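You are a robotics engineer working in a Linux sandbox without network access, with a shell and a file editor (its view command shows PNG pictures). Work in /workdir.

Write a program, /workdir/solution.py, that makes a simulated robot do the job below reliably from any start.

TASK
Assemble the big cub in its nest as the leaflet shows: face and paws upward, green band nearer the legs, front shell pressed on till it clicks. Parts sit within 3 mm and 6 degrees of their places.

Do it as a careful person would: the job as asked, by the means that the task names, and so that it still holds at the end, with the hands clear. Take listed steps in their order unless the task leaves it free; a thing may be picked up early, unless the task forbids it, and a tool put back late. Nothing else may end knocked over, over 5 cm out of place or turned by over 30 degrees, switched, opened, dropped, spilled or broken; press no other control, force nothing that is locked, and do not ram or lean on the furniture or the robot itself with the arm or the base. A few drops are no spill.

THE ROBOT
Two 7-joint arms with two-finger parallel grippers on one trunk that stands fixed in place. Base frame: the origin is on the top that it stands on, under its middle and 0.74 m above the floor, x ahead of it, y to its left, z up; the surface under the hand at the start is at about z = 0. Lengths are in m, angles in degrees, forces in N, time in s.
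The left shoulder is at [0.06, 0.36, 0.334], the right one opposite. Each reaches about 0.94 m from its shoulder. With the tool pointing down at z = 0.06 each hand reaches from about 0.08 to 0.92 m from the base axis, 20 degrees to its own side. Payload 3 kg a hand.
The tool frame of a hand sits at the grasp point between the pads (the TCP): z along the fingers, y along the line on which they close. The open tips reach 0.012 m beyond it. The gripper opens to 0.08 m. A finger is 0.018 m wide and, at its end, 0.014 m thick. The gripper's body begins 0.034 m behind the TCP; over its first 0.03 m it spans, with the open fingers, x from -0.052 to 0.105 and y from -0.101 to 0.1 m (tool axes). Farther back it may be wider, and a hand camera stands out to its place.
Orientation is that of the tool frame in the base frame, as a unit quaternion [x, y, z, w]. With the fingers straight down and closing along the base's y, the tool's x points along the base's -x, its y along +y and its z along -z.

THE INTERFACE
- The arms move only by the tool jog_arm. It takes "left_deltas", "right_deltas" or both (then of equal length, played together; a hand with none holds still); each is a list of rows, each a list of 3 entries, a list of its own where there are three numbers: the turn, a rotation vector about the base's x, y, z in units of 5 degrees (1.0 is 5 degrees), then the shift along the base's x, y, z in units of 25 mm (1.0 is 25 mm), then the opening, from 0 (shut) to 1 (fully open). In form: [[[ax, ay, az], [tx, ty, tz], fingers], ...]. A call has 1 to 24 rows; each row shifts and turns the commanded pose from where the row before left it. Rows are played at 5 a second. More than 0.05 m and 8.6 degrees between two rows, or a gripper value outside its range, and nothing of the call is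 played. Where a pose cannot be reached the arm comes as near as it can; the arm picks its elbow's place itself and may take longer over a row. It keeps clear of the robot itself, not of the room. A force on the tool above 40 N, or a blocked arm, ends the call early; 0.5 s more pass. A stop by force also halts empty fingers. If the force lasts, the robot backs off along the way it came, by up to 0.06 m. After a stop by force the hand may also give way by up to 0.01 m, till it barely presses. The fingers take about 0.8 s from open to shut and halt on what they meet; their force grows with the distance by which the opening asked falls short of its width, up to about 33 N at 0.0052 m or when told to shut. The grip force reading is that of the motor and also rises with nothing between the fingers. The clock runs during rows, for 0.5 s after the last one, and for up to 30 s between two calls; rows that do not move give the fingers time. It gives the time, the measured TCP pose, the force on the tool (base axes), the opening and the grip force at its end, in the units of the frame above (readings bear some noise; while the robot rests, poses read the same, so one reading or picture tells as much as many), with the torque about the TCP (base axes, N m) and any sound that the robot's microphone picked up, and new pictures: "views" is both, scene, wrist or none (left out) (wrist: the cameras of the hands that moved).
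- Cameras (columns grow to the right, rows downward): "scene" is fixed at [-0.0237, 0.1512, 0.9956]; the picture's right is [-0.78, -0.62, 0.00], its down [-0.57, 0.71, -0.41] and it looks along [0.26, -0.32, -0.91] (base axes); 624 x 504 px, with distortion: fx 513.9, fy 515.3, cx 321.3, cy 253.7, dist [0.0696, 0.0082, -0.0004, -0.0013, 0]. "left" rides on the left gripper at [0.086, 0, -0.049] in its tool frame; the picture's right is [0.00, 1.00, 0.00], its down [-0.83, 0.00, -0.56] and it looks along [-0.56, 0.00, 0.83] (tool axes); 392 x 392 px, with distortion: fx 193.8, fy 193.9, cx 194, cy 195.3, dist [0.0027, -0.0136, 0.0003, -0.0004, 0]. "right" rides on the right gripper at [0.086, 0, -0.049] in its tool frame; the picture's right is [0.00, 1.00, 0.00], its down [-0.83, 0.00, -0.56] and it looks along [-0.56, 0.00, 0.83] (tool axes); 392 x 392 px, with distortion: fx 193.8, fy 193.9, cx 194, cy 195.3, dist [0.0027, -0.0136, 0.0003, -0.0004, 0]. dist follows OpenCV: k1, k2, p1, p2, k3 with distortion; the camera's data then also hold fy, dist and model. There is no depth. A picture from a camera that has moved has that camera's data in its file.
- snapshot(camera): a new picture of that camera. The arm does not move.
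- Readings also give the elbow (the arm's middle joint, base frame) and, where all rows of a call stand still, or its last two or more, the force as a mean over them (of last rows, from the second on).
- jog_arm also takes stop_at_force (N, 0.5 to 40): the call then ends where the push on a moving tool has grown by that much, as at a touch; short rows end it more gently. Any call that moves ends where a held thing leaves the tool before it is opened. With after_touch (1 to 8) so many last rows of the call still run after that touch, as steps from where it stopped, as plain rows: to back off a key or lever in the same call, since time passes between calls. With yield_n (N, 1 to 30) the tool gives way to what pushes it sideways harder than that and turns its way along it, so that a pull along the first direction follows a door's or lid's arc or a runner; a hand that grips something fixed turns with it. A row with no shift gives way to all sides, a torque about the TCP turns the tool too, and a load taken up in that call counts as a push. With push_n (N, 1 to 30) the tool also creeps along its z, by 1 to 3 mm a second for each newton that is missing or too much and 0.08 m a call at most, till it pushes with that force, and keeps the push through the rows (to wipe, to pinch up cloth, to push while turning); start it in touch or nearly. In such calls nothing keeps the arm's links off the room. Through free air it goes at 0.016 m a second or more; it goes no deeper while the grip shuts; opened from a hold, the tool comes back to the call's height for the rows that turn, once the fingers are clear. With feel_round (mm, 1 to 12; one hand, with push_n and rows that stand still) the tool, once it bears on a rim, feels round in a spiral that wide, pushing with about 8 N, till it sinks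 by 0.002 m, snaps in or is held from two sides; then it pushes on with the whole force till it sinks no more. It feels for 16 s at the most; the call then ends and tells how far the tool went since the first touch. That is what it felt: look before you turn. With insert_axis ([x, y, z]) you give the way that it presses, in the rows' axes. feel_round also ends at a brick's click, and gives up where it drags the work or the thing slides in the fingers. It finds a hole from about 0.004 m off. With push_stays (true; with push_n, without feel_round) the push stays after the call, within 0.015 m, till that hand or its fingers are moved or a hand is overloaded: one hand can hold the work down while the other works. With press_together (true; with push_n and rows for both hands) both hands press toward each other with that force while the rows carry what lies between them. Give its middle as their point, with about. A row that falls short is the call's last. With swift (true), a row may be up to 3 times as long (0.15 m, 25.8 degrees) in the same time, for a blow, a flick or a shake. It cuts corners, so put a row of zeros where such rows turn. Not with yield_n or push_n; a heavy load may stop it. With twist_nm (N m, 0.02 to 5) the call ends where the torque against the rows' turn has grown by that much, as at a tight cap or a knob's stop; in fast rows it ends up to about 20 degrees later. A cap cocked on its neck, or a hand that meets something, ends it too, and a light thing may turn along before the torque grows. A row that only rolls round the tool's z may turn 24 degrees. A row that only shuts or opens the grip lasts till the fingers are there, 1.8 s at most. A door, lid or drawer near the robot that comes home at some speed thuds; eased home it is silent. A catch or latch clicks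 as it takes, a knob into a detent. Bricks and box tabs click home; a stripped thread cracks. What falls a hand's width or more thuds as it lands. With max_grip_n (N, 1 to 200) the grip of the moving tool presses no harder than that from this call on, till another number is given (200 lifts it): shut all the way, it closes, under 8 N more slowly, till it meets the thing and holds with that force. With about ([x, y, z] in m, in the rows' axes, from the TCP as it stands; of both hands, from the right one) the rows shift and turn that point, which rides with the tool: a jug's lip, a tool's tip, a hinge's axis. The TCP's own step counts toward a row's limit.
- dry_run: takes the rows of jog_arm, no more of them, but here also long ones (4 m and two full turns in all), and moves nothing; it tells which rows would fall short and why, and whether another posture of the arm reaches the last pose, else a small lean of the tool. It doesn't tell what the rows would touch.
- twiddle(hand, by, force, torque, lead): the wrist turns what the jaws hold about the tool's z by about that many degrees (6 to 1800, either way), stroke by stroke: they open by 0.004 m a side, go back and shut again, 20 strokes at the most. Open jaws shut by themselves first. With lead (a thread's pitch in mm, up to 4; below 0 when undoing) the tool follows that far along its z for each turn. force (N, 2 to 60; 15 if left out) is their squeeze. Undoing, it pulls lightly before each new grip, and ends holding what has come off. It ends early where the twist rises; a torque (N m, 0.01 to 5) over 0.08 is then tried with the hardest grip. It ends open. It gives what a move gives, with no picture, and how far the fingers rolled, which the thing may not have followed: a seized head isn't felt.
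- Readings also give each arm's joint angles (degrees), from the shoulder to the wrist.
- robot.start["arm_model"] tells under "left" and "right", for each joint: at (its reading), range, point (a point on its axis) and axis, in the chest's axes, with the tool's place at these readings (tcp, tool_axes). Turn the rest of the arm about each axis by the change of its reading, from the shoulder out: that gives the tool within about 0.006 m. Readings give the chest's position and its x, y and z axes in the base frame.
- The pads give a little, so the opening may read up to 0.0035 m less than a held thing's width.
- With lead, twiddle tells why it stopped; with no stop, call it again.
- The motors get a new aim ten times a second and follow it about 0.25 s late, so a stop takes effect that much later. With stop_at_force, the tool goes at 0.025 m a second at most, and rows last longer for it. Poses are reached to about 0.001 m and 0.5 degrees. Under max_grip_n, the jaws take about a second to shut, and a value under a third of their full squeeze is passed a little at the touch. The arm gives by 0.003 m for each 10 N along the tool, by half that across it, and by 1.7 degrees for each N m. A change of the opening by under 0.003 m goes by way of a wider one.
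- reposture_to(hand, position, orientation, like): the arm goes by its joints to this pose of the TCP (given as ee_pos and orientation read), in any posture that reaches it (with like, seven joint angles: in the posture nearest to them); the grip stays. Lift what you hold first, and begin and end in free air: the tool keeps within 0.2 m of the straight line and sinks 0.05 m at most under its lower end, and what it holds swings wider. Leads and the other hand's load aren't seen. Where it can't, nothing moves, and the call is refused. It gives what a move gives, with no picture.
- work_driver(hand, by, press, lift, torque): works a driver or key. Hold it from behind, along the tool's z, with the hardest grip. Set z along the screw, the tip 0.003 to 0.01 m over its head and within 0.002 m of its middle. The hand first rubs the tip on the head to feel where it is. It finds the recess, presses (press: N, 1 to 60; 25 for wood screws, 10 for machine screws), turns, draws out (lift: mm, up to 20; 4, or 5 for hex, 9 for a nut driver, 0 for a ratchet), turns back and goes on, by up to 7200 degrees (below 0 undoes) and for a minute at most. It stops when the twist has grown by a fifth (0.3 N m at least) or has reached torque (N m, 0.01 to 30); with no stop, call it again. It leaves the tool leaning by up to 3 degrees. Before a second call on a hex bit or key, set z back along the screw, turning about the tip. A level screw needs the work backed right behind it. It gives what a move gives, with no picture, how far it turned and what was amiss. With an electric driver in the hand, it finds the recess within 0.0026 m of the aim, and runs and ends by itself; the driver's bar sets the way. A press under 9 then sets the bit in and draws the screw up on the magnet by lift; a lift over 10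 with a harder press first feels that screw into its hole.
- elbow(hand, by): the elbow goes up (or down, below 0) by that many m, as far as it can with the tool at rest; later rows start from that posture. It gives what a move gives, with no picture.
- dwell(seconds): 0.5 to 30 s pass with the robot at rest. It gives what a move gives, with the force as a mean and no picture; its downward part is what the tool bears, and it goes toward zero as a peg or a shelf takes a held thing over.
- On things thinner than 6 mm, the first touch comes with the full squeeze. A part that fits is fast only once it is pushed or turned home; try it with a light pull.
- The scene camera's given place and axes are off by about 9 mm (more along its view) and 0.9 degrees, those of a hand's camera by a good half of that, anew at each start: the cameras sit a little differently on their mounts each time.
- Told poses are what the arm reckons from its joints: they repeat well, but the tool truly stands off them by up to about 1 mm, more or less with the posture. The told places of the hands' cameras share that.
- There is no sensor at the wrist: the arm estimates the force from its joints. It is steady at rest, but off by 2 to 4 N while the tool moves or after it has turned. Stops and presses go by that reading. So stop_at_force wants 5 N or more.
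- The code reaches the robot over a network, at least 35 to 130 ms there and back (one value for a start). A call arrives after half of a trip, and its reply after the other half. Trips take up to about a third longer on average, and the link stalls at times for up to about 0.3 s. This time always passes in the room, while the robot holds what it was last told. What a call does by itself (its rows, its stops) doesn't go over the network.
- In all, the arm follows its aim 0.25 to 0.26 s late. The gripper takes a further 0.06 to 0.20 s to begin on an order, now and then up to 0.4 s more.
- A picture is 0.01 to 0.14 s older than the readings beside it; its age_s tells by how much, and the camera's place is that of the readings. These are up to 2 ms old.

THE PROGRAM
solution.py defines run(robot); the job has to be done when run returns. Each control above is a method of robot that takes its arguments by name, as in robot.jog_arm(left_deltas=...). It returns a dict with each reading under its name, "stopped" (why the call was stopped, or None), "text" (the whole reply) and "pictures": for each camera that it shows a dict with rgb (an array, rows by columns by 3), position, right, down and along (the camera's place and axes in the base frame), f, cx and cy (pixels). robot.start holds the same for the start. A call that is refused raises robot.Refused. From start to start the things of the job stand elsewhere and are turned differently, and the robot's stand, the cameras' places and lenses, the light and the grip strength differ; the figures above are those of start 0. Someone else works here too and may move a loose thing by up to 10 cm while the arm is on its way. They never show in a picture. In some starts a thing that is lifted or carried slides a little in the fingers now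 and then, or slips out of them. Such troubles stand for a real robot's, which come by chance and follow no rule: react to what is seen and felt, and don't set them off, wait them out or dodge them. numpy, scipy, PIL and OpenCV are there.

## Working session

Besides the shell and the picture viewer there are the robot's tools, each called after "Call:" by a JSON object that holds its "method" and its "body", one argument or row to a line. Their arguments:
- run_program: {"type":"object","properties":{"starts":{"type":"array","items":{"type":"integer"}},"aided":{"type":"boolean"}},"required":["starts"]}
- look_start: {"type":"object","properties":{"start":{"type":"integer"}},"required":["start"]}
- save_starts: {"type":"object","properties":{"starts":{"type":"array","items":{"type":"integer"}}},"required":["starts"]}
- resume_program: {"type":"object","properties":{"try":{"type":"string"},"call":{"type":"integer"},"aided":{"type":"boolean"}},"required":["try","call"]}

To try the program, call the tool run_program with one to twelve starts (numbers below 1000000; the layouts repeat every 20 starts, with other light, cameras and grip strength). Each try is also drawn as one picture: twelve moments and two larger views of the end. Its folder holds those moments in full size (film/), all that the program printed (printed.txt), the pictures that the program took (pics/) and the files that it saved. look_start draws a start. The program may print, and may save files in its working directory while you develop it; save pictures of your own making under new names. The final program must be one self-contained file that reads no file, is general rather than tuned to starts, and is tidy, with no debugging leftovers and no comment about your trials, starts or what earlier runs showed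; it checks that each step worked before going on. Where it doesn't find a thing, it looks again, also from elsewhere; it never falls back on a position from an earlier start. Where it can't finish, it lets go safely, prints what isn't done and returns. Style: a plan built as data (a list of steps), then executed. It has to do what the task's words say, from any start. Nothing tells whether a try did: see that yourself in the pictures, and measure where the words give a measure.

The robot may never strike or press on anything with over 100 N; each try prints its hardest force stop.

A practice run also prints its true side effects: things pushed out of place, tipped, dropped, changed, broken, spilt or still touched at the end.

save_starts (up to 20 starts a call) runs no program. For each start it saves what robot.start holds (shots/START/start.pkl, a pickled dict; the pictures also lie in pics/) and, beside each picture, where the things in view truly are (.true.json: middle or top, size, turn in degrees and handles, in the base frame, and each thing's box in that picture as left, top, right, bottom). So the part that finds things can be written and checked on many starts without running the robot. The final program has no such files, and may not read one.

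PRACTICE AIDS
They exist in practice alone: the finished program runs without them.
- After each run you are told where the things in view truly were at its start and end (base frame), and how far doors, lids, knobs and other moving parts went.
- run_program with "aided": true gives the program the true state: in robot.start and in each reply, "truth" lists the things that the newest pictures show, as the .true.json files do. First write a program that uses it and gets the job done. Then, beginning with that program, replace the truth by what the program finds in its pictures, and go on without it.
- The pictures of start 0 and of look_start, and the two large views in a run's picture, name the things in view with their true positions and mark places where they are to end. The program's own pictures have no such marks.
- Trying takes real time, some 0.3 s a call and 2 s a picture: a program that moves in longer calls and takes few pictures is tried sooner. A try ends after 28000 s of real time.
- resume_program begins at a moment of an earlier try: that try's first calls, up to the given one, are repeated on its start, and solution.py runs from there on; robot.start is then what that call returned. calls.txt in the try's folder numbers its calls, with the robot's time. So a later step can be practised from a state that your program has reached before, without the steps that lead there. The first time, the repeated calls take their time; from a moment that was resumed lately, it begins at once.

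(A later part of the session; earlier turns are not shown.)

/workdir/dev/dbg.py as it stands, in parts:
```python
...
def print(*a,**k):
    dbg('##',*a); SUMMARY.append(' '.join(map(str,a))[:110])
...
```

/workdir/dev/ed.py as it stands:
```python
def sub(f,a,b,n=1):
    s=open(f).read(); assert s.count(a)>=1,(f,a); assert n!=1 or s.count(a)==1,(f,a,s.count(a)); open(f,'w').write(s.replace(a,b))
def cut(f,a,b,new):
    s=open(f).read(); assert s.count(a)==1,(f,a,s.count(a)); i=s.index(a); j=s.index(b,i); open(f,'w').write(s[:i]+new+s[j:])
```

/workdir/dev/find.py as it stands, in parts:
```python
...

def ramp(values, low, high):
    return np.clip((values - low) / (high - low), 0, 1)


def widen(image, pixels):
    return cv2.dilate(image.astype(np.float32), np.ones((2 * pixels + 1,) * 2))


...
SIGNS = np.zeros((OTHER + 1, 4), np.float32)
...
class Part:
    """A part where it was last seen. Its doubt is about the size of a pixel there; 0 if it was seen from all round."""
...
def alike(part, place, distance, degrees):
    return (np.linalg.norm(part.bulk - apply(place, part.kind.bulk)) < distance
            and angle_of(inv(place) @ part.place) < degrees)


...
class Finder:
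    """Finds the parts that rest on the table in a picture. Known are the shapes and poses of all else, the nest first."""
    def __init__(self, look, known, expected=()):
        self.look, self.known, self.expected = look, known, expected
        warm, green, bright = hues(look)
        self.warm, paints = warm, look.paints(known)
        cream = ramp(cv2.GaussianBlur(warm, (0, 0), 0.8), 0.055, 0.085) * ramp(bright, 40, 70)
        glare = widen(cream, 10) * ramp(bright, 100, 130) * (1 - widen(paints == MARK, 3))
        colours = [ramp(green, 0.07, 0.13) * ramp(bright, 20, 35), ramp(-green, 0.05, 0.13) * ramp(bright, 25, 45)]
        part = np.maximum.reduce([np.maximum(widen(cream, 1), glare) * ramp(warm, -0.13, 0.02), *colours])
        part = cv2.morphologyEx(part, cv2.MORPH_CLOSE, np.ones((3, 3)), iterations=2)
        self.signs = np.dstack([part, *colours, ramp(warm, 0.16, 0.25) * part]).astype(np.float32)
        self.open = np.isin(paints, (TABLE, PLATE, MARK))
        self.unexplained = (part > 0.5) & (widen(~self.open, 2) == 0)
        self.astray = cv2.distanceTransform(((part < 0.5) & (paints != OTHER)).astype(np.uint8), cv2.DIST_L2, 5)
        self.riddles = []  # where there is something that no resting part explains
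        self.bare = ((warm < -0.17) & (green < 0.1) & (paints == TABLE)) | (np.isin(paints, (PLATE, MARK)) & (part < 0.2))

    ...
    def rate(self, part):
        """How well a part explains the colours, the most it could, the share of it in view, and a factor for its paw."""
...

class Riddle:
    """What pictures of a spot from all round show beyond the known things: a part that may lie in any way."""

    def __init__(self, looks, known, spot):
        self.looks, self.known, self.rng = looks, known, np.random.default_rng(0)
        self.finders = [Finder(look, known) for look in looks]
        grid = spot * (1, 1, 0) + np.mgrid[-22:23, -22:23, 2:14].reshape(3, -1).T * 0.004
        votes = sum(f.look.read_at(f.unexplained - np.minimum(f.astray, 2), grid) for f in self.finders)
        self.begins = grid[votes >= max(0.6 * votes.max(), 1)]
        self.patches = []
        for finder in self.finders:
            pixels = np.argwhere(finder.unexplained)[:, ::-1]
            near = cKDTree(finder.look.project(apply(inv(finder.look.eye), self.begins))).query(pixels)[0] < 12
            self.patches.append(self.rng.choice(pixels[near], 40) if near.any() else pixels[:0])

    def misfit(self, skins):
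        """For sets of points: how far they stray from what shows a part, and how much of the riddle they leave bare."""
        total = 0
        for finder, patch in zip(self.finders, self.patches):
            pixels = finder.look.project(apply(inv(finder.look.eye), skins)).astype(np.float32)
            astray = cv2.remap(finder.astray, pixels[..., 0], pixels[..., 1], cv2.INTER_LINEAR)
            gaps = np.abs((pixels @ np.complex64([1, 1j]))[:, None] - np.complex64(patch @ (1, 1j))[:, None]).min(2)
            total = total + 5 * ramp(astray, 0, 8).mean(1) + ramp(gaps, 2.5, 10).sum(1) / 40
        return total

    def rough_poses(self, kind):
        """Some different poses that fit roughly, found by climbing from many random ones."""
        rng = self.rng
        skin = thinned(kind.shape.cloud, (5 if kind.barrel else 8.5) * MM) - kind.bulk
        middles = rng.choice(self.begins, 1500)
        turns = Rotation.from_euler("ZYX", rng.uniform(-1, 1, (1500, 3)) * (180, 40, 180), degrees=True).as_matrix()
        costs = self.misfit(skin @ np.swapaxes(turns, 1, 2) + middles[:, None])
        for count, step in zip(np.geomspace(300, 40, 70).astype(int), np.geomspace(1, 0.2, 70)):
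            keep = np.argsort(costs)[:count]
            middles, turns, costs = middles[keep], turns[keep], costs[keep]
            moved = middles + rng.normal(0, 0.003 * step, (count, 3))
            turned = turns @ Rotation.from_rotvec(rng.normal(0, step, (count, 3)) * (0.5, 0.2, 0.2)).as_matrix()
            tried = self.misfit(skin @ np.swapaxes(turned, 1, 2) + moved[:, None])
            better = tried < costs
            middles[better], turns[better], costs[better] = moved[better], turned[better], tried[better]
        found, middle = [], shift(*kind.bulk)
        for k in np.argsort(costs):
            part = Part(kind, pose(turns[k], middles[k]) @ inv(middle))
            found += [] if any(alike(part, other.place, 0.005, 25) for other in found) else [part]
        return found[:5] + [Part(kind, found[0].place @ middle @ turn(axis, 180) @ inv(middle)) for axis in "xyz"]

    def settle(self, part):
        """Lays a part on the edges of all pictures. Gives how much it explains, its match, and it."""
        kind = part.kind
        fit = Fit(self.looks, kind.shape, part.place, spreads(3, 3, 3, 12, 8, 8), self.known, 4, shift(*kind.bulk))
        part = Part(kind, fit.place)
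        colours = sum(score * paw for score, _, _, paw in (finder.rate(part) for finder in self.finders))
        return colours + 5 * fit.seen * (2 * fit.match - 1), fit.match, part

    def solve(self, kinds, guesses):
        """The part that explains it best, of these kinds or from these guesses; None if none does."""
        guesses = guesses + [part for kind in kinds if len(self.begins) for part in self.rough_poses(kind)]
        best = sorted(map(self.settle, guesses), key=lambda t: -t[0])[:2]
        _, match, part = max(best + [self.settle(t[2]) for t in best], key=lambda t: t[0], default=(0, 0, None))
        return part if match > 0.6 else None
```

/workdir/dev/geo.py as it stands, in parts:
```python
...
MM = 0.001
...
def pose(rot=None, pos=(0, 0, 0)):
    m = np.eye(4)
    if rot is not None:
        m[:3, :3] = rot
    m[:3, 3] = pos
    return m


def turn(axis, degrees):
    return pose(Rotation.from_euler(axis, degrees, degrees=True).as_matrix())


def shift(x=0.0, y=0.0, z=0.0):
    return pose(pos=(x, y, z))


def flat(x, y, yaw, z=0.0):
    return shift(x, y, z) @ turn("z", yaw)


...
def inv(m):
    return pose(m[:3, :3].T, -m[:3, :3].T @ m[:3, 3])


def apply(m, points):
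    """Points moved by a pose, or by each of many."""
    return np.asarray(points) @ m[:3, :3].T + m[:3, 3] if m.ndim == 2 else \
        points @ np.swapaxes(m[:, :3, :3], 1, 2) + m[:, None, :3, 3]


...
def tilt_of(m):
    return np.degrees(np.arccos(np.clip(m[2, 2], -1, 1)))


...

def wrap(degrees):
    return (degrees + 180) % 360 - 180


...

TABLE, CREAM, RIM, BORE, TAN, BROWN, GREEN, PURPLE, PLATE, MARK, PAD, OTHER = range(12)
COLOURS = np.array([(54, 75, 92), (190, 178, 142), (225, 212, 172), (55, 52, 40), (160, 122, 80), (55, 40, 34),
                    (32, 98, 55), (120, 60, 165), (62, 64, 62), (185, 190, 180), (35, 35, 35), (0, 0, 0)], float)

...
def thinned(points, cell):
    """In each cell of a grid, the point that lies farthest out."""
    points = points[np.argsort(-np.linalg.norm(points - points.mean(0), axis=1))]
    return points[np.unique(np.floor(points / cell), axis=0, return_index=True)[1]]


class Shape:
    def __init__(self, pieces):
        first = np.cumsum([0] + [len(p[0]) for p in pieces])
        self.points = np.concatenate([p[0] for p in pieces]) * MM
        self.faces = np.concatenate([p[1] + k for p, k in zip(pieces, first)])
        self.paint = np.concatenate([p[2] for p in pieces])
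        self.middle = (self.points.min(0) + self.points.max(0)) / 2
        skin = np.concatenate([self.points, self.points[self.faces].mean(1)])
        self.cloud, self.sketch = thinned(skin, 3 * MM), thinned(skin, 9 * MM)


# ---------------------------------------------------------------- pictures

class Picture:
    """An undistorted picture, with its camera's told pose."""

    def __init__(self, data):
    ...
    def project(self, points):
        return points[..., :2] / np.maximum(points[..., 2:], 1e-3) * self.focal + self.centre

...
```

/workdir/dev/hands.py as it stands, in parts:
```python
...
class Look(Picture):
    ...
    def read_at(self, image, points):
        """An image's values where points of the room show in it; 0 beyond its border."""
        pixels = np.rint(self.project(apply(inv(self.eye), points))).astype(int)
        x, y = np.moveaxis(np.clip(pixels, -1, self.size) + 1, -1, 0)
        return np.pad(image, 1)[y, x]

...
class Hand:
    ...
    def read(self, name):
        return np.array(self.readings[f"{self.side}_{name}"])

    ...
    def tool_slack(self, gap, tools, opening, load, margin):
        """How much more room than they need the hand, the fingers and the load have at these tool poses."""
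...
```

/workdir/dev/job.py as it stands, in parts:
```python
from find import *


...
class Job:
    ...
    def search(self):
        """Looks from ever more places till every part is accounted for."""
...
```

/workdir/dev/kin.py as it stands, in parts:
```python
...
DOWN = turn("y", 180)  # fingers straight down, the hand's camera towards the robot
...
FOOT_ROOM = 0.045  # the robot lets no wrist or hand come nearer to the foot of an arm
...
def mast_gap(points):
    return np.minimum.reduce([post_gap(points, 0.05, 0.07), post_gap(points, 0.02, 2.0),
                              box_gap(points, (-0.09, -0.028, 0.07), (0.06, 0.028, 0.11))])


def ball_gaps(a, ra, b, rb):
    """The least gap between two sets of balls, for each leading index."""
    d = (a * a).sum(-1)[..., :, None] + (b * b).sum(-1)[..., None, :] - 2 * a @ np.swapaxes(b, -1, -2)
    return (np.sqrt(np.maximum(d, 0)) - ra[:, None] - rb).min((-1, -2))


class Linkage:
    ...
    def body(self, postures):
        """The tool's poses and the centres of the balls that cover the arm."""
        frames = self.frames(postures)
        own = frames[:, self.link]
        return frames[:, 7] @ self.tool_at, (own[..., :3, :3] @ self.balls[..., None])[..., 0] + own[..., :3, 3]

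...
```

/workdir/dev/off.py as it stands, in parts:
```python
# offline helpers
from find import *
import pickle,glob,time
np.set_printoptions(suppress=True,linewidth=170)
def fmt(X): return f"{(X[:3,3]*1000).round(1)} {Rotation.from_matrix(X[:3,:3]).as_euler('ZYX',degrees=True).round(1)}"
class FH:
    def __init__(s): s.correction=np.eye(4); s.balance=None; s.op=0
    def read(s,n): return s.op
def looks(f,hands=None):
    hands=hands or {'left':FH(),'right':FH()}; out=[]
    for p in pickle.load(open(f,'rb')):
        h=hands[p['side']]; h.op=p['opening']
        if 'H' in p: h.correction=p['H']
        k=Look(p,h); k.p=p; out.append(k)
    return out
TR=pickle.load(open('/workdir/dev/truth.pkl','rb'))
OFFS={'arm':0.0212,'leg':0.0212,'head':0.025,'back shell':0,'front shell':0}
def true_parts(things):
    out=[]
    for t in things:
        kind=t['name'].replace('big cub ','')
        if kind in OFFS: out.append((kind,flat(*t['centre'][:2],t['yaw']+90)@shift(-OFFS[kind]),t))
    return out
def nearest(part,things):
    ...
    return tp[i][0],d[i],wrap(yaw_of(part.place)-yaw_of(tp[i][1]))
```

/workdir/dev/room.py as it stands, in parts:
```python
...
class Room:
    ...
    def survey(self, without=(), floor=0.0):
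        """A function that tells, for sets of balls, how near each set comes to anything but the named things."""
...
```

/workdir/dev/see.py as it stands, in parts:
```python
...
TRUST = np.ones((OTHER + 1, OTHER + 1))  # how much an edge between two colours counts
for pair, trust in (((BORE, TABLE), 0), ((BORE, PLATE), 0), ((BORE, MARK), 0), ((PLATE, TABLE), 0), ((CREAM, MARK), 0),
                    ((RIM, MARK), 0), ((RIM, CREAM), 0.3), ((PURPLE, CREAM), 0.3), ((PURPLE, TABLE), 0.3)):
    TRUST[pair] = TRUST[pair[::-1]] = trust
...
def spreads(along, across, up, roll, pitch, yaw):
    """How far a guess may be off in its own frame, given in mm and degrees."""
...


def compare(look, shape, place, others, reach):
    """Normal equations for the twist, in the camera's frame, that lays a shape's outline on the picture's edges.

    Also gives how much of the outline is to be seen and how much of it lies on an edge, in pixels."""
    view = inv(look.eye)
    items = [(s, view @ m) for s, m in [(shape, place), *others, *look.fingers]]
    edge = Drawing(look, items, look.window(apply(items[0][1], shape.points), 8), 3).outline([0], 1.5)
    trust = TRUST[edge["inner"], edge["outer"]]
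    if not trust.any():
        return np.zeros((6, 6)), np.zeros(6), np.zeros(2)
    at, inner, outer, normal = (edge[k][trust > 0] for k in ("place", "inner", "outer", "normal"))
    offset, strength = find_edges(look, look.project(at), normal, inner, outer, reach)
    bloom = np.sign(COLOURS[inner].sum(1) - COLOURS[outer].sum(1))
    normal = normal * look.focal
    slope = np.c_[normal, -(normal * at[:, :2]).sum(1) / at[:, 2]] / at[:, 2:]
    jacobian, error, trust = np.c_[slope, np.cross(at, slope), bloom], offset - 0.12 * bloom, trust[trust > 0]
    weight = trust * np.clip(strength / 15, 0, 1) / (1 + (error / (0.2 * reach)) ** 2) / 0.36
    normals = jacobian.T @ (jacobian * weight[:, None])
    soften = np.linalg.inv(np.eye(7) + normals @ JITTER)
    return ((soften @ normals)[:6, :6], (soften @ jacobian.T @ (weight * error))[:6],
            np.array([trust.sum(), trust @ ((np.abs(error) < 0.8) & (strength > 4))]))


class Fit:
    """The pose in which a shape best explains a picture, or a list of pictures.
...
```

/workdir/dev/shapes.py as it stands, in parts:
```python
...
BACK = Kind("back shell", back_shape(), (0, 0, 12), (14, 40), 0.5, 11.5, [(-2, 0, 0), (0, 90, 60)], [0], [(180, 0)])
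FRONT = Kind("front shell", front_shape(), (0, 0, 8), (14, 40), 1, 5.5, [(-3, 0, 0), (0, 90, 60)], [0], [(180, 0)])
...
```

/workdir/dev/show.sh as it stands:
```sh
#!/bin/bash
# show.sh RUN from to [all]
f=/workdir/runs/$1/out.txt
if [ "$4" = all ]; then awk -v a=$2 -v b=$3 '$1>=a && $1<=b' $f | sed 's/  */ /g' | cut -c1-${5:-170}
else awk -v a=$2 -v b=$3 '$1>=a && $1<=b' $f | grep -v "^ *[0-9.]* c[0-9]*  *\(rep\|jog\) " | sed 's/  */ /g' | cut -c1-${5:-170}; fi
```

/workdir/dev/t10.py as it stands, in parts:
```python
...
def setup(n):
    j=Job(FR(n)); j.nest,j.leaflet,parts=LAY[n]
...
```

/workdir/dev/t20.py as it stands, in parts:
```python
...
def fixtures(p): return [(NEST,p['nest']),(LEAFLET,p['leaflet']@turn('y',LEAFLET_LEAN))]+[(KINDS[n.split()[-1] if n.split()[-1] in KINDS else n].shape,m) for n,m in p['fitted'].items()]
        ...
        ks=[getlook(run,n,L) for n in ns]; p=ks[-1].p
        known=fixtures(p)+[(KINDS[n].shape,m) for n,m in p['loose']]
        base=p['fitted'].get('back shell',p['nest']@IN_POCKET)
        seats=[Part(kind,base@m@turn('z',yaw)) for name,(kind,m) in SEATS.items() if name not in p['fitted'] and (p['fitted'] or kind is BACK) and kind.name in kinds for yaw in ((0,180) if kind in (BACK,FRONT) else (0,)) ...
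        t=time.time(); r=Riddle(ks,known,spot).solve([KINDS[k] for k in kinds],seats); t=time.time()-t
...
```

View /tmp/v.png

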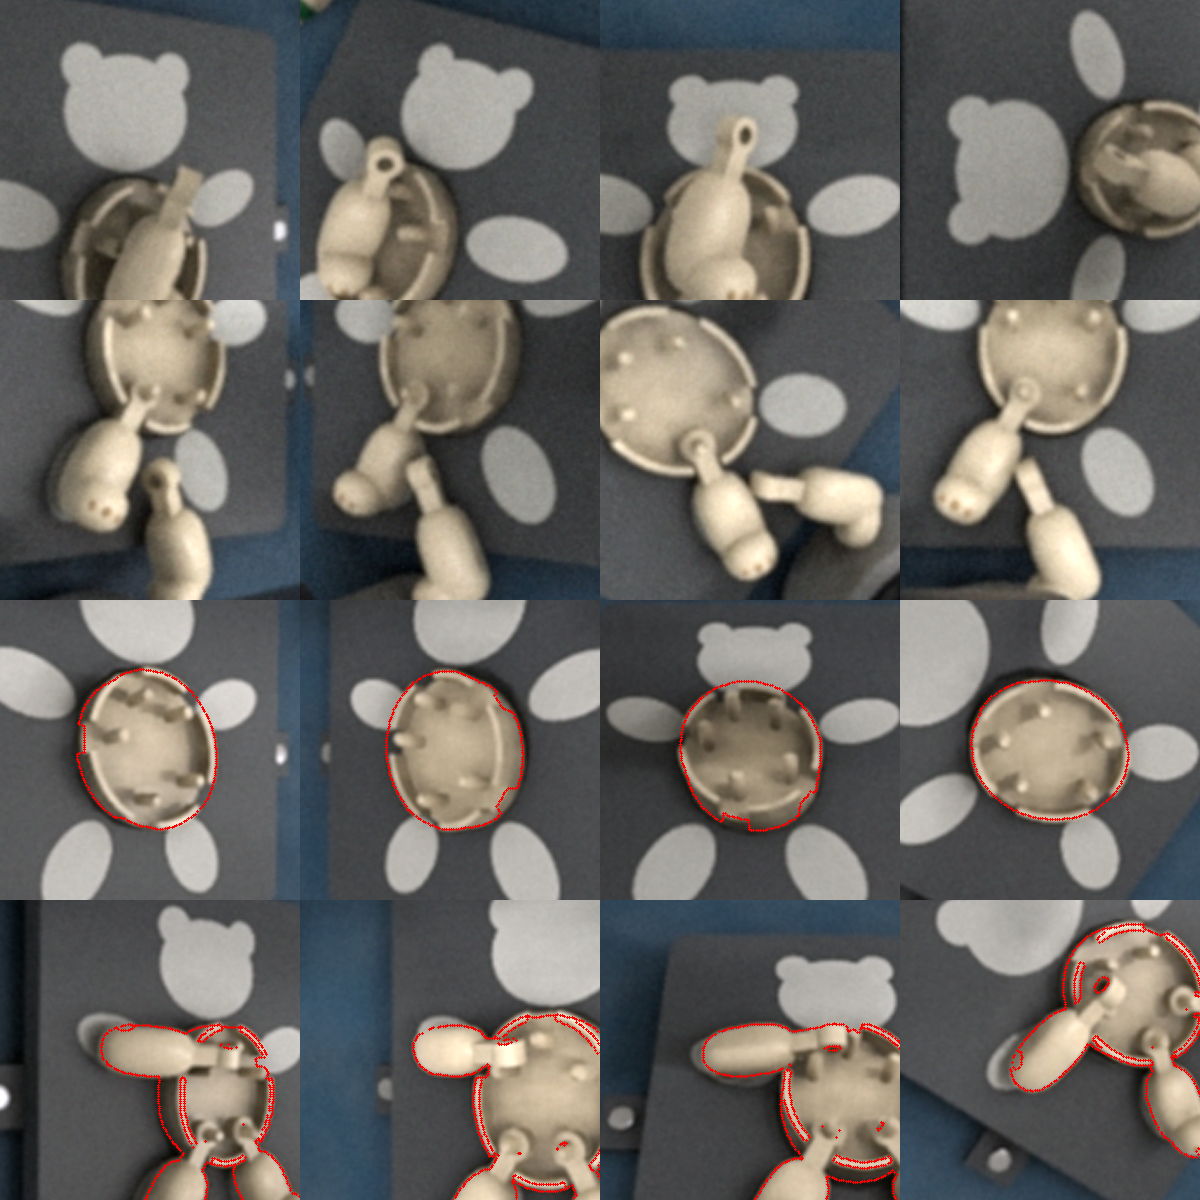

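```bash
cd /workdir/dev; cat > t21.py <<'E'
from t10 import *
import hands as H
def slack_parts(j,h,q,opening=0.06):
    gap=j.room.survey(floor=0.03); q=np.atleast_2d(q)
    tools,balls=h.linkage.body(q); kin=h.linkage
    links=(kin.link>=2)&(kin.link<7)
    root, moving = kin.link <= 2, kin.link >= 2
    far = (kin.link >= 6) | ((kin.link == 5) & (np.linalg.norm(kin.balls - kin.pivots[4], axis=1) < 0.13))
    feet = np.concatenate([kin.foot, h.other.linkage.foot])
    return dict(room=gap(balls[:,links],kin.radii[links])-0.012, root=ball_gaps(balls[:, far], kin.radii[far], balls[:, root], kin.radii[root]),
      feet=ball_gaps(balls[:, far], kin.radii[far], feet[:, :3], feet[:, 3] + FOOT_ROOM) + 0.02, mast=(mast_gap(balls[:, moving]) - kin.radii[moving]).min(1), tool=h.tool_slack(gap,tools,opening,np.zeros((0,3)),h.CLEAR))
if __name__=='__main__':
    j=setup(13); h=j.hands['left']; print(h.linkage.limits.T)
    print([l for l in open('../runs/026_start13/out.txt') if 'c333' in l or 'c342' in l])
    L=pickle.load(open('../runs/026_start13/log.pkl','rb'))
    q,ok=h.linkage.solve(flat(0.2405,0.1286,66.2,0.0897)@turn('y',1)@turn('x',-2.6)@DOWN,[68,6,-8,170,34,0,96]); print(q,ok,slack_parts(j,h,q))
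    print(slack_parts(j,h,[68,6,-8,170,34,0,96]))
    j=setup(16); h=j.hands['left']
    for q in ([58,1,26,166,89,2,-80],[73,-5,19,165,108,7,-105],[112,4,3,163,131,-4,-114]): print(q,slack_parts(j,h,q))
E
python3 t21.py; grep -h REFUSED ../runs/02[4-6]*/out.txt | cut -c13-130 | sort | uniq | head -40
```

```text
[[-161.  -96. -161.    9. -161.  -30. -206.]
 [ 161.   96.  161.  171.  161.  176.  116.]]
[' 516.7 c333        rep l deliver [257.  122.   57.5] [69.7  1.3 -2.6] F [-1.7 -5.2 -4.3] op 0.0153 [ 68   6  -8 170  34   0  96]  \n', ' 530.9 c342        jog l release [240.5 128.6  89.7] [66.2  1.  -2.6] F [-1.6 -4.7 -3.9] op 0.0201   \n']
[[-12.72939264 -16.41341059  83.37593019 171.          61.5012027   17.19158252  76.89124737]] [ True] {'room': array([0.13291739]), 'root': array([-0.013734]), 'feet': array([0.09758194]), 'mast': array([0.1042624]), 'tool': array([0.037404])}
{'room': array([0.13564899]), 'root': array([0.0628162]), 'feet': array([0.09714767]), 'mast': array([0.14555414]), 'tool': array([0.00884284])}
[58, 1, 26, 166, 89, 2, -80] {'room': array([0.12936487]), 'root': array([0.04081728]), 'feet': array([0.09618582]), 'mast': array([0.03814272]), 'tool': array([0.03449264])}
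[73, -5, 19, 165, 108, 7, -105] {'room': array([0.11105735]), 'root': array([0.04772989]), 'feet': array([0.10728448]), 'mast': array([0.03144403]), 'tool': array([0.01107188])}
[112, 4, 3, 163, 131, -4, -114] {'room': array([0.1332913]), 'root': array([0.07196835]), 'feet': array([0.04696835]), 'mast': array([0.03714901]), 'tool': array([0.02607855])}
REFUSED left [-17, 4, 69, 172, -20, 17, -156] [-53, 16, 90, 171, -62, 18, -131] [0, -57, 0, 139, 0, 97, 0]
REFUSED left [117, 10, -60, 163, -59, -6, 58] [134, 12, -80, 163, -103, -15, 38] [0, -56, 0, 139, 0, 97, 0]
REFUSED left [18, 6, 33, 170, -34, 8, -144] [-20, 10, 58, 171, -64, 9, -127] [0, -57, 0, 139, 0, 97, 0]
REFUSED left [34, 6, 34, 156, -10, 18, 66] [63, 33, 30, 126, -34, 29, 36] [0, -56, 0, 139, 0, 97, 0]
REFUSED left [41, 18, 29, 142, -14, 28, -39] [23, 20, 66, 139, -32, 36, -99] [0, -56, 0, 139, 0, 97, 0]
REFUSED left [61, 17, 16, 137, -10, 33, 45] [67, 32, 24, 129, -49, 17, 49] [0, -56, 0, 139, 0, 97, 0]
REFUSED left [66, 25, 10, 126, -121, 2, -66] [48, 28, 31, 131, -85, 17, -28] [0, -57, 0, 139, 0, 97, 0]
REFUSED left [68, 19, 5, 134, -3, 28, 77] [76, 30, 10, 117, 30, 71, 7] [0, -56, 0, 139, 0, 97, 0]
REFUSED left [73, -5, 19, 165, 108, 7, -105] [112, 4, 3, 163, 131, -4, -114] [0, -56, 0, 139, 0, 97, 0]
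REFUSED left [73, -5, 19, 165, 108, 7, -105] [112, 8, -1, 163, 126, 1, -133] [0, -56, 0, 139, 0, 97, 0]
REFUSED left [73, 20, 10, 134, -19, 31, 49] [72, 25, 13, 135, -43, 21, 99] [0, -57, 0, 139, 0, 97, 0]
REFUSED left [73, 20, 10, 134, -19, 31, 49] [78, 25, 8, 135, -9, 21, 109] [0, -57, 0, 139, 0, 97, 0]
REFUSED right [-13, 25, 64, 155, 116, 29, -24] [-18, 47, 80, 168, 151, 4, -36] [1, -57, 0, 139, 0, 97, 1]
REFUSED right [37, 2, 6, 113, -1, 65, -117] [69, 34, 1, 87, -1, 59, -188] [0, -57, 0, 139, 0, 97, 0]
```

```bash
cd /workdir/dev; head -5 ../runs/026_start13/calls.txt | cut -c1-200; cat > t22.py <<'E'
from t21 import *
import re
def comps(h,a,b):
    kin=h.linkage; q=np.linspace(a,b,12); tools,balls=kin.body(q)
    mg=mast_gap(balls)-kin.radii
    feet=np.concatenate([kin.foot,h.other.linkage.foot]); root=kin.link<=2
    far = (kin.link >= 6) | ((kin.link == 5) & (np.linalg.norm(kin.balls - kin.pivots[4], axis=1) < 0.13))
    out=[mg[:,kin.link==l].min() for l in (3,5,6,7)]+[ball_gaps(balls[:,far],kin.radii[far],feet[:,:3],feet[:,3]).min(),ball_gaps(balls[:,far],kin.radii[far],balls[:,root],kin.radii[root]).min(),ball_gaps(balls[:,kin.link==7],kin.radii[kin.link==7],balls[:,kin.link==5][:,:3],kin.radii[kin.link==5][:3]).min(),balls[:,kin.link==7,2].min()]
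    return np.array(out)*1000
A=[];R=[]
for f in sorted(glob.glob('../runs/02[4-9]*/out.txt')):
    j=setup(int(f.split('start')[1].split('/')[0])%20); last={}
    for l in open(f):
        if 'REFUSED' in l:
            s=l.split()[3]; a,b,_=[eval(x) for x in re.findall(r'\[.*?\]',l)]; R.append((s,b,comps(j.hands[s],a,b),comps(j.hands[s],b,b)))
        m=re.search(r' rep ([lr]) .*\[([-\d ]+)\]',l)
        if m:
            s={'l':'left','r':'right'}[m.group(1)]; q=np.array(m.group(2).split(),float)
            if s in last: A.append(np.r_[comps(j.hands[s],last[s],q),comps(j.hands[s],q,q),q])
            last[s]=q
A=np.array(A); print(len(A),'mast3 5 6 7 feet root fore z')
for p in (0,0.2,1,3): print(p,np.percentile(A[:,:8],p,axis=0).round(),np.percentile(A[:,8:16],p,axis=0).round())
print(A[:,16:].min(0),A[:,16:].max(0))
for r in R: print(r[0][0],r[1],r[2].round(),r[3].round())
E
python3 t22.py; grep "choose head" ../runs/026_start15/out.txt | head -2
```

```text
1 1.2 s jog_arm
2 3.2 s jog_arm
3 4.5 s jog_arm
4 7.1 s jog_arm
5 8.9 s reposture_to
2156 mast3 5 6 7 feet root fore z
0 [21.  8. 32. -5. 49. 32. 90. 60.] [25.  8. 32. -5. 49. 33. 90. 60.]
0.2 [ 36.  14.  40.   5.  53.  36. 103.  61.] [ 48.  18.  47.   6.  56.  41. 113.  67.]
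1 [ 54.  22.  82.  15.  62.  56. 142.  72.] [ 57.  31.  93.  25.  69.  70. 143.  82.]
3 [ 62.  39. 106.  34.  75.  92. 143.  85.] [ 68.  45. 121.  52.  87. 109. 143.  91.]
[ -32.  -93.  -99.   41. -158.  -20. -198.] [156.  73.  91. 172. 129. 121. 116.]
r [69, 34, 1, 87, -1, 59, -188] [ 68. 106. 359. 346. 141. 328. 174. 272.] [ 68. 106. 359. 346. 141. 364. 203. 272.]
l [134, 12, -80, 163, -103, -15, 38] [137. 135. 104.  25. 146.  86. 162. 134.] [137. 135. 113.  72. 146.  86. 162. 138.]
l [76, 30, 10, 117, 30, 71, 7] [ 60.  31. 163.  45.  62. 289. 176. 113.] [ 60.  31. 163.  45.  82. 298. 193. 113.]
l [23, 20, 66, 139, -32, 36, -99] [151.  30.  64.  43.  87. 235. 200. 128.] [179.  30.  64.  64. 109. 235. 202. 204.]
r [-18, 47, 80, 168, 151, 4, -36] [276. 117. 149.  33.  84.   4. 178.  85.] [361. 117. 157.  40.  84.   4. 178. 117.]
l [48, 28, 31, 131, -85, 17, -28] [ 92.  86.  37.  43.  47. 290. 181. 109.] [122. 102.  51.  43.  48. 308. 194. 109.]
l [67, 32, 24, 129, -49, 17, 49] [ 69.  24.  75.  21.  71. 288. 180. 100.] [ 69.  24.  75.  21.  71. 324. 180. 100.]
l [63, 33, 30, 126, -34, 29, 36] [ 75.  27.  91.  23.  63. 171. 177. 107.] [ 75.  27. 111.  37.  63. 331. 186. 107.]
l [72, 25, 13, 135, -43, 21, 99] [ 83.  36.  66.  34.  63. 304. 177. 102.] [ 83.  36.  66.  36.  63. 304. 181. 102.]
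l [78, 25, 8, 135, -9, 21, 109] [ 77.  22.  99.  15.  53. 292. 177. 103.] [ 77.  22.  99.  15.  60. 292. 184. 103.]
l [-20, 10, 58, 171, -64, 9, -127] [192. 204. 160.  66. 150.  71. 187. 110.] [240. 246. 179.  79. 150.  71. 188. 114.]
l [-53, 16, 90, 171, -62, 18, -131] [204. 202. 173.  75. 151.  53. 194. 110.] [290. 247. 185.  89. 162.  56. 194. 136.]
l [112, 4, 3, 163, 131, -4, -114] [173.  33.  68.  28.  72.  48. 175. 128.] [173.  62.  70.  37.  72.  72. 175. 128.]
l [112, 8, -1, 163, 126, 1, -133] [155.  33.  70.  22.  83.  48. 180. 108.] [155.  52.  70.  31.  83.  83. 180. 108.]
 952.0 c540 === choose head [-15.3 112.7  -0. ] [17.2  0.   0. ] ('right', 'head', 33, 0, 0, 30) 113 0.0612 
1024.2 c587 === choose head [150.4 -11.9  31.7] [ 1.8 18.2 -0.1] ('right', 'head', 33, 0, 0, 20) 33 0.0612 ASIDE
```

```bash
cd /workdir/dev; t=$(grep "studied \[('head'" ../runs/026_start9/out.txt | awk '{print $1}' | cut -d. -f1); ./show.sh 026_start9 $t $((t+75)) all 165 | grep -v "rep \|TILTED\|notice"| head -40; grep "fingers met" -B2 ../runs/026_start14/out.txt | cut -c1-200|head -3;  grep "fingers met" -B2 ../runs/025_start14/out.txt | cut -c1-200|head -12
```

```text
1044.6 c645 jog l gaze [298. 88.2 91.6] [ 0.3 53.6 0.4] F [ 1.4 0.8 -0.9] op 0.0798 
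1044.6 c646 look 130 study/gaze left
1044.6 c646 fit inspect back shell [288.8 80.6 1. ] [-6. 0. -0.1] moved [-0.1 0.1 0.2] [ 0.9 0. -0.1] m 0.33 seen 195
1044.6 c646 fit inspect back shell [288.7 80.7 1. ] [ 0.2 -0. -0.1] moved [-0.2 0.3 0.2] [ 2.1 -0. -0.1] m 0.40 seen 199
1044.6 c646 fit inspect back shell [288.8 80.5 1. ] [-10.7 0. -0. ] moved [-0.1 -0. 0.1] [ 1.1 0. -0. ] m 0.32 seen 195
1044.6 c646 fit inspect back shell [288.7 80.9 1. ] [ 4.2 0. -0.1] moved [-0.2 0.4 0.2] [ 1.1 0. -0.1] m 0.40 seen 200
1044.6 c646 fit inspect back shell [288.9 80.4 0.9] [-17. 0. -0.] moved [ 0. -0.1 0.1] [-0.1 0. -0. ] m 0.31 seen 192
1044.6 c646 fit inspect back shell [288.5 80.9 1. ] [ 7.9 -0. -0.1] moved [-0.3 0.5 0.2] [-0.2 -0. -0.1] m 0.41 seen 200
1044.6 c646 fit inspect back shell [289.3 80.3 0.9] [-21.9 0.1 -0. ] moved [ 0.4 -0. 0.1] [-0. 0.1 -0. ] m 0.33 seen 191
1044.6 c646 fit inspect leg [272.8 89.2 10.3] [149.3 -0.8 0.1] moved [-1.4 -0.6 -0.6] [ 0.7 -0.8 -0. ] m 0.85 seen 109
1044.6 c646 fit inspect leg [272.9 69.2 10.3] [-149.6 -0.5 -0.2] moved [-1. 1.3 -0.4] [-0.4 -0.5 -1. ] m 0.62 seen 107
1044.6 c646 fit inspect leg [272.9 69.2 10.3] [-149.3 -0.4 0.4] moved [-0.9 1.4 -0.3] [-5.1 -0.5 -0.4] m 0.64 seen 108
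1044.6 c646 fit inspect leg [272.5 69.1 9.9] [-154.6 -0.9 1.1] moved [-0.6 1.2 -0.8] [-0.3 -1. 0.3] m 0.27 seen 105
1044.6 c646 fit inspect leg [272.2 69.7 10. ] [-142.4 -0.3 -0.3] moved [-0.6 0.7 -0.7] [-3.2 -0.2 -1.1] m 0.36 seen 106
1044.6 c646 fit inspect leg [271.7 69.4 10.4] [-160.3 0.8 0.3] moved [-0.2 0.5 -0.2] [-1.1 0.6 -0.5] m 0.18 seen 110
1044.6 c646 fit inspect leg [271.8 70. 10.3] [-134.4 -0.8 1. ] moved [-0.4 0.1 -0.4] [-0.2 -0.6 0.3] m 0.32 seen 113
1044.6 c646 fit inspect leg [271.5 70.1 10.3] [-164.1 0.6 1.2] moved [-0.2 -0.3 -0.3] [0.1 0.3 0.5] m 0.12 seen 100
1044.6 c646 fit inspect arm [298.1 94. 10.9] [66.7 -1.5 0.9] moved [ 0.5 -1.1 1. ] [-3.2 -0.7 0.2] m 0.88 seen 99
1044.6 c646 fit inspect arm [299.6 66.5 11.7] [-53.9 -1.4 0.6] moved [0.8 1.6 0.9] [ 0.1 -0.1 0.3] m 0.85 seen 91
1044.6 c646 ## studied [('head', [283.0, 38.0, 37.0], 32)]
1044.6 c646 === choose head [251.7 54.6 32. ] [-16. 13.1 29.1] ('left', 'head', 33, -20, 0, 0) 106 0.0639 ASIDE
1057.2 c647 jog l hover [298. 88.2 91.6] [ 0.3 53.6 0.4] F [ 1.7 0.8 -1. ] op 0.0638 
1062.6 c651 jog l hover [285. 39.7 76. ] [-36.1 0. -0.3] F [ 1.2 -0.6 -1.8] op 0.0798 
1062.6 c652 look 131 fetch/hover left
1062.6 c652 fit fetch head [251.6 54.7 33. ] [-15.8 13.8 28.6] moved [-0.4 0.5 0.7] [-0.1 0.7 -0.5] m 0.71 seen 231
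1064.0 c653 jog l grip [284.7 39.9 61.5] [-36.1 0. -0.3] F [ 0. -1.5 -2.9] op 0.0638 
1065.7 c654 jog l grip [284.8 39.7 49.1] [-36.1 -0. 0.3] F [0.3 1.2 0.8] op 0.0638 stopped in row 5 (left hand): the force on the tool changed by as much as was aske
1065.7 c654 ## the fingers met something on their way to the head
1067.2 c655 jog l recover [284.3 40.3 84.1] [-36.1 -0.1 0.1] F [-1. 0.4 0.5] op 0.0638 
1067.2 c655 === choose head [251.7 54.6 32. ] [-16. 13.1 29.1] ('right', 'head', 33, -20, 0, 0) 108 0.0639 ASIDE
1072.8 c658 jog r hover [ 300.2 -360.1 500. ] [ 0.1 0. -0. ] F [ 3.1 1.6 -0.9] op 0.064 
1078.1 c661 jog r hover [284.6 40.1 76.5] [-36. -0. -0.1] F [ 3.3 1.3 -1.6] op 0.08 
1078.1 c662 look 132 fetch/hover right
1078.1 c662 fit fetch head [251. 55.6 32.4] [-16. 13.4 29.6] moved [-1.1 0.8 -0.3] [-0.1 0.2 0.5] m 0.68 seen 254
1079.4 c663 jog r grip [284.4 40.1 60.9] [-36.1 -0. -0.1] F [ 2.9 1.5 -0.9] op 0.064 
1081.1 c664 jog r grip [284.6 40.3 49.2] [-36. 0. 0.1] F [-0.8 0.4 1.6] op 0.064 stopped in row 5 (right hand): the force on the tool changed by as much as was asked
1081.1 c664 ## the fingers met something on their way to the head
1082.7 c665 jog r recover [284.5 39.7 83.9] [-36. -0. -0.1] F [ 1.1 -0.2 -0.8] op 0.064 
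1082.7 c665 === choose head [251.7 54.6 32. ] [-16. 13.1 29.1] ('left', 'head', 33, -20, 0, 10) 118 0.0639 ASIDE
1088.0 c668 jog l hover [299.9 359.8 500.3] [-0.2 0.2 -0.1] F [ 3.2 0.3 -0.5] op 0.0638 
  83.5 c55        jog r grip [192.3 127.9  43.1] [25.3 -0.2 -0.1] F [-0.3  0.8  2. ] op 0.0587   
  85.5 c56        jog r grip [192.5 128.8  30. ] [25.1 -0.1 -0.4] F [-1.2  0.6 -0.5] op 0.0587  stopped in row 6 (right hand): the force on the tool changed by as much as was asked; the commanded pose
  85.5 c56 ## the fingers met something on their way to the back shell
  86.0 c55        jog r grip [192.7 128.8  43.4] [25.3  0.1  0.1] F [-1.4  0.   2.3] op 0.0587   
  87.8 c56        jog r grip [192.2 128.9  30.2] [25.3  0.  -0.1] F [0.4 1.5 0.5] op 0.0587  stopped in row 5 (right hand): the force on the tool changed by as much as was asked; the commanded pose no
  87.8 c56 ## the fingers met something on their way to the back shell
--
  99.6 c62        jog r grip [193.4 129.2  43.1] [-154.9   -0.     0.1] F [-1.7  2.1  2.6] op 0.0637   
 101.3 c63        jog r grip [193.4 129.2  29.9] [-154.9    0.2    0.6] F [-0.5 -0.2  1.6] op 0.0637  stopped in row 5 (right hand): the force on the tool changed by as much as was asked; the commande
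 101.3 c63 ## the fingers met something on their way to the back shell
--
 109.5 c69        jog r grip [192.1 128.8  44.9] [-154.7   10.1    0. ] F [-0.8  0.6 -0.4] op 0.0587   
 111.4 c70        jog r grip [191.5 128.4  28.8] [-154.7   10.1    0.1] F [-1.7 -0.8  0.5] op 0.0587  stopped in row 6 (right hand): the force on the tool changed by as much as was asked; the commande
 111.4 c70 ## the fingers met something on their way to the back shell
--
```

```bash
cd /workdir/dev; grep -n "PAD\b" *.py | grep -v "^e\|_v\|0.py" | head; python3 - <<'E'
from ed import *
# --- colours
sub('geo.py','PLATE, MARK, PAD, OTHER = range(12)','PLATE, MARK, SHADE, OTHER = range(12)')
sub('geo.py','(35, 35, 35), (0, 0, 0)]','(140, 130, 104), (0, 0, 0)]')
sub('geo.py','''        self.cloud, self.sketch = thinned(skin, 3 * MM), thinned(skin, 9 * MM)
''','''        self.cloud, self.sketch = thinned(skin, 3 * MM), thinned(skin, 9 * MM)

    def shaded(self):
        """The shape as it looks under something that lies on it."""
        other = copy.copy(self)
        other.paint = np.where(np.isin(self.paint, (CREAM, RIM)), SHADE, self.paint)
        return other
''')
sub('see.py','''((PURPLE, TABLE), 0.3)):''','''((PURPLE, TABLE), 0.3),
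                    ((CREAM, SHADE), 0.4), ((TAN, SHADE), 0)):''')
sub('see.py','''    trust = TRUST[edge["inner"], edge["outer"]]
''','''    trust = TRUST[edge["inner"], edge["outer"]] * ramp(edge["place"][:, 2], 0.055, 0.075)
''')
cut('find.py','def ramp(values','def widen','')
sub('geo.py','''def wrap(degrees):
    return (degrees + 180) % 360 - 180
''','''def ramp(values, low, high):
    return np.clip((values - low) / (high - low), 0, 1)
''')
# --- riddle
sub('find.py','''        self.unexplained = (part > 0.5) & (widen(~self.open, 2) == 0)
        self.astray = cv2.distanceTransform(((part < 0.5) & (paints != OTHER)).astype(np.uint8), cv2.DIST_L2, 5)
''','')
sub('find.py','''        self.warm, paints = warm, look.paints(known)
''','''        self.warm, self.paints = warm, look.paints(known)
        paints = self.paints
''')
s=open('find.py').read(); s=s[:s.index('class Riddle')]+'''class Riddle:
    """What pictures of a spot from all round show beyond the known things: a part that may lie in any way."""

    def __init__(self, looks, known, spot):
        self.looks, self.known, self.rng = looks, [(s.shaded(), m) for s, m in known], np.random.default_rng(0)
        self.finders, self.clues, news, votes = [Finder(look, known) for look in looks], [], [], 0
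        grid = spot * (1, 1, 0) + np.mgrid[-22:23, -22:23, 2:14].reshape(3, -1).T * 0.004
        for finder in self.finders:
            shown, hidden = finder.signs[..., :3] > 0.5, finder.paints == OTHER
            astray = cv2.distanceTransform((~shown[..., 0] & ~hidden).astype(np.uint8), cv2.DIST_L2, 5)
            new = shown & (widen(SIGNS[finder.paints][..., :3] + hidden[..., None], 2) == 0)
            votes = votes + finder.look.read_at(new.any(2) - np.minimum(astray, 2), grid)
            news.append((finder.look, astray, new))
        self.begins = grid[votes >= max(0.6 * votes.max(), 1)]
        for look, astray, new in news:
            y, x, sign = np.nonzero(new)
            near = cKDTree(look.project(apply(inv(look.eye), self.begins))).query(np.c_[x, y])[0] < 12
            some = self.rng.permutation(np.flatnonzero(near))[:40]
            self.clues.append((look, astray, np.complex64(x + 1j * y)[some], sign[some]))

    def misfit(self, skins, signs):
        """For sets of points: how far they stray from what shows a part, and how much of the riddle they leave bare."""
        total = 0
        for look, astray, patch, sign in self.clues:
            x, y = np.moveaxis(look.project(apply(inv(look.eye), skins)), 2, 0).astype(np.float32)
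            gaps = (np.abs((x + 1j * y)[:, None] - patch[:, None]) + 10 * (1 - signs.T[sign])).min(2)
            total += 5 * ramp(cv2.remap(astray, x, y, cv2.INTER_LINEAR), 0, 8).mean(1) + ramp(gaps, 2.5, 10).sum(1) / 40
        return total

    def rough_poses(self, kind):
        """Some different poses that fit roughly, found by climbing from many random ones."""
        rng, shape = self.rng, kind.shape
        skin = thinned(shape.cloud, (5 if kind.barrel else 8) * MM)
        signs = SIGNS[shape.paint[cKDTree(shape.points[shape.faces].mean(1)).query(skin)[1]]]
        signs[:, 0], skin = 1, skin - kind.bulk
        middles = rng.choice(self.begins, 1500) + rng.normal(0, 0.004, (1500, 3))
        turns = Rotation.from_euler("ZYX", rng.uniform(-1, 1, (1500, 3)) * (180, 40, 180), degrees=True).as_matrix()
        costs = self.misfit(skin @ np.swapaxes(turns, 1, 2) + middles[:, None], signs)
        for count, step in zip(np.geomspace(300, 30, 80).astype(int), np.geomspace(1, 0.15, 80)):
            keep = np.argsort(costs)[:count]
            middles, turns, costs = middles[keep], turns[keep], costs[keep]
            moved = middles + rng.normal(0, 0.003 * step, (count, 3))
            turned = turns @ Rotation.from_rotvec(rng.normal(0, step, (count, 3)) * (0.5, 0.2, 0.2)).as_matrix()
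            tried = self.misfit(skin @ np.swapaxes(turned, 1, 2) + moved[:, None], signs)
            better = tried < costs
            middles[better], turns[better], costs[better] = moved[better], turned[better], tried[better]
        found = []
        for k in np.argsort(costs):
            part = Part(kind, pose(turns[k], middles[k]) @ shift(*-kind.bulk))
            found += [] if any(alike(part, other.place, 0.004, 20) for other in found) else [part]
        return found[:6]

    def settle(self, part):
        """Lays a part on the edges of all pictures. Gives how much it explains, whether it will do, and it."""
        kind = part.kind
        fit = Fit(self.looks, kind.shape, part.place, spreads(4, 4, 4, 20, 15, 15), self.known, 5, shift(*kind.bulk))
        part = Part(kind, fit.place)
        score, most, _, paw = np.array([finder.rate(part) for finder in self.finders]).T
        good = fit.match > 0.62 or (fit.match > 0.38 and score.sum() > max(0.6 * most.sum(), 300))
        likely = 0.85 if tilt_of(fit.place) > 120 else 1
        return likely * score @ paw + 5 * fit.seen * (2 * fit.match - 0.8), good, part

    def solve(self, kinds, guesses):
        """The part that explains it best, of these kinds or from these guesses; None if none does."""
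        guesses = guesses + [part for kind in kinds if len(self.begins) for part in self.rough_poses(kind)]
        best = [(0, False, None)]
        for flips in ([turn(axis, 180) for axis in "xyz"], [turn("x", 30), turn("x", -30), turn("z", 180)], [], []):
            best = sorted(best + [self.settle(part) for part in guesses], key=lambda t: -t[0])
            parts = [part for _, _, part in best[:2] if part]
            guesses = parts + [Part(p.kind, p.place @ shift(*p.kind.bulk) @ flip @ shift(*-p.kind.bulk))
                               for p in parts[:1] for flip in flips]
        return best[0][2] if best[0][1] else None
'''
open('find.py','w').write(s)
sub('off.py',"from find import *","from find import *\ndef wrap(d): return (d+180)%360-180")
sub('t20.py',"for yaw in ((0,180) if kind in (BACK,FRONT) else (0,))]","for yaw in ((0,15,-15) if kind is BACK else (0,))]")
sub('t20.py',"known=fixtures(p)+","if abs(p['nest'][2,3])>0.0015:\n            d=shift(z=-p['nest'][2,3]); p['nest']=d@p['nest']; p['fitted']={n:d@m for n,m in p['fitted'].items()}\n        known=fixtures(p)+")
E
grep -n "wrap(" geo.py kin.py shapes.py room.py hands.py see.py find.py job.py; (python3 t20.py 026_start9 026_start10 026_start13 > /tmp/a.txt &  python3 t20.py 026_start14 026_start15 026_start16 > /tmp/b.txt; wait); cat /tmp/a.txt /tmp/b.txt | cut -c1-150
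```

```text
geo.py:87:TABLE, CREAM, RIM, BORE, TAN, BROWN, GREEN, PURPLE, PLATE, MARK, PAD, OTHER = range(12)
ok  _start9 0 ['back shell'] 15s ([290.0, 82.0, 24.0], -94, 0) {((0.29, 0.08, 0.024), -94.0, 0)}
ok  _start9 1 ['leg'] 11s ([232.0, 71.0, 31.0], 106, 0) {((0.231, 0.071, 0.032), 106.0, 0)}
ok  _start9 2 ['arm'] 11s ([364.0, 183.0, 8.0], 79, 68) {((0.365, 0.181, 0.008), 79.0, 69)}
BAD _start9 3 ['arm'] 10s ([270.0, 50.0, 31.0], -174, 120) {((0.27, 0.05, 0.032), 157.0, 64)}
ok  _start9 4 ['head'] 26s ([284.0, 78.0, 50.0], -97, 17) {((0.284, 0.076, 0.05), -99.0, 17)}
ok  _start9 5 ['head'] 28s ([284.0, 77.0, 50.0], -97, 17) {((0.284, 0.076, 0.05), -99.0, 17)}
ok  _start9 6 ['head'] 21s ([285.0, 76.0, 49.0], -97, 17) {((0.284, 0.076, 0.05), -99.0, 17)}
BAD _start9 7 ['head'] 21s None {((0.284, 0.076, 0.05), -99.0, 17), ((0.277, 0.038, 0.042), -113.0, 32)}
ok  _start9 8 ['head'] 16s ([277.0, 39.0, 40.0], -106, 32) {((0.277, 0.038, 0.042), -113.0, 32)}
ok  start10 0 ['back shell', 'front shell'] 19s ([304.0, 90.0, 17.0], -97, 10) {((0.403, 0.113, 0.009), 102.0, 0), ((0.305, 0.09, 0.016), -97.0, 10)}
ok  start10 1 ['back shell'] 15s ([305.0, 89.0, 16.0], -89, 10) {((0.305, 0.09, 0.016), -97.0, 10)}
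BAD start10 2 ['back shell'] 14s ([305.0, 89.0, 16.0], -92, 28) {((0.305, 0.09, 0.016), -97.0, 10)}
ok  start10 3 ['back shell'] 12s ([304.0, 90.0, 17.0], -97, 10) {((0.305, 0.09, 0.016), -97.0, 10)}
BAD start10 4 ['back shell'] 13s ([303.0, 90.0, 18.0], -80, 22) {((0.305, 0.09, 0.016), -97.0, 10)}
BAD start10 5 ['back shell'] 9s None {((0.305, 0.09, 0.016), -97.0, 10)}
ok  start13 0 ['back shell'] 14s ([240.0, 79.0, 25.0], -71, 3) {((0.24, 0.08, 0.025), -71.0, 3)}
ok  start13 1 ['leg'] 11s ([231.0, 196.0, 8.0], 149, 119) {((0.232, 0.197, 0.008), -48.0, 119)}
ok  start13 2 ['leg'] 9s ([214.0, 21.0, 31.0], 85, 0) {((0.215, 0.021, 0.032), 85.0, 0)}
ok  start14 0 ['back shell'] 15s ([294.0, 60.0, 32.0], -110, 0) {((0.294, 0.059, 0.032), -110.0, 0)}
BAD start14 1 ['leg'] 15s None {((0.298, 0.029, 0.043), 105.0, 61)}
ok  start14 2 ['leg'] 14s ([299.0, 29.0, 43.0], 74, 62) {((0.298, 0.029, 0.043), 105.0, 61)}
ok  start14 3 ['leg'] 10s None set()
ok  start14 4 ['leg'] 11s None set()
BAD start14 5 ['leg'] 15s ([305.0, 21.0, 34.0], 100, 63) {((0.298, 0.029, 0.043), 105.0, 61)}
ok  start14 6 ['leg'] 16s ([298.0, 30.0, 43.0], 74, 62) {((0.298, 0.029, 0.043), 105.0, 61)}
BAD start14 7 ['leg'] 14s ([308.0, 28.0, 30.0], 100, 118) {((0.298, 0.029, 0.043), 105.0, 61)}
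ok  start14 8 ['leg'] 14s ([242.0, 40.0, 35.0], 168, 80) {((0.242, 0.039, 0.035), 102.0, 81)}
ok  start14 9 ['arm'] 12s ([262.0, 78.0, 25.0], 39, 15) {((0.261, 0.078, 0.026), 37.0, 16)}
ok  start15 0 ['leg'] 11s ([74.0, -18.0, 32.0], 113, 86) {((0.074, -0.017, 0.029), 70.0, 86), ((0.074, -0.017, 0.029), 58.0, 87), ((0.074, -0.019, 0.0
ok  start15 1 ['head'] 19s ([181.0, -11.0, 39.0], -88, 18) {((0.18, -0.011, 0.04), -88.0, 18)}
ok  start16 0 ['back shell'] 14s ([238.0, 30.0, 25.0], -70, 4) {((0.239, 0.031, 0.025), -70.0, 4)}
ok  start16 1 ['leg'] 12s ([196.0, 74.0, 31.0], 42, 0) {((0.195, 0.074, 0.032), 43.0, 0)}
ok  start16 2 ['leg'] 11s ([233.0, -17.0, 31.0], 118, 0) {((0.234, -0.017, 0.032), 118.0, 0)}
ok  start16 3 ['arm'] 9s ([322.0, -103.0, 8.0], 108, 3) {((0.321, -0.102, 0.009), 108.0, 3)}
ok  start16 4 ['arm'] 10s ([257.0, 58.0, 31.0], -2, 103) {((0.256, 0.058, 0.031), 121.0, 101)}
ok  start16 5 ['arm'] 7s ([280.0, -16.0, 26.0], 176, 3) {((0.279, -0.015, 0.027), 176.0, 3)}
```

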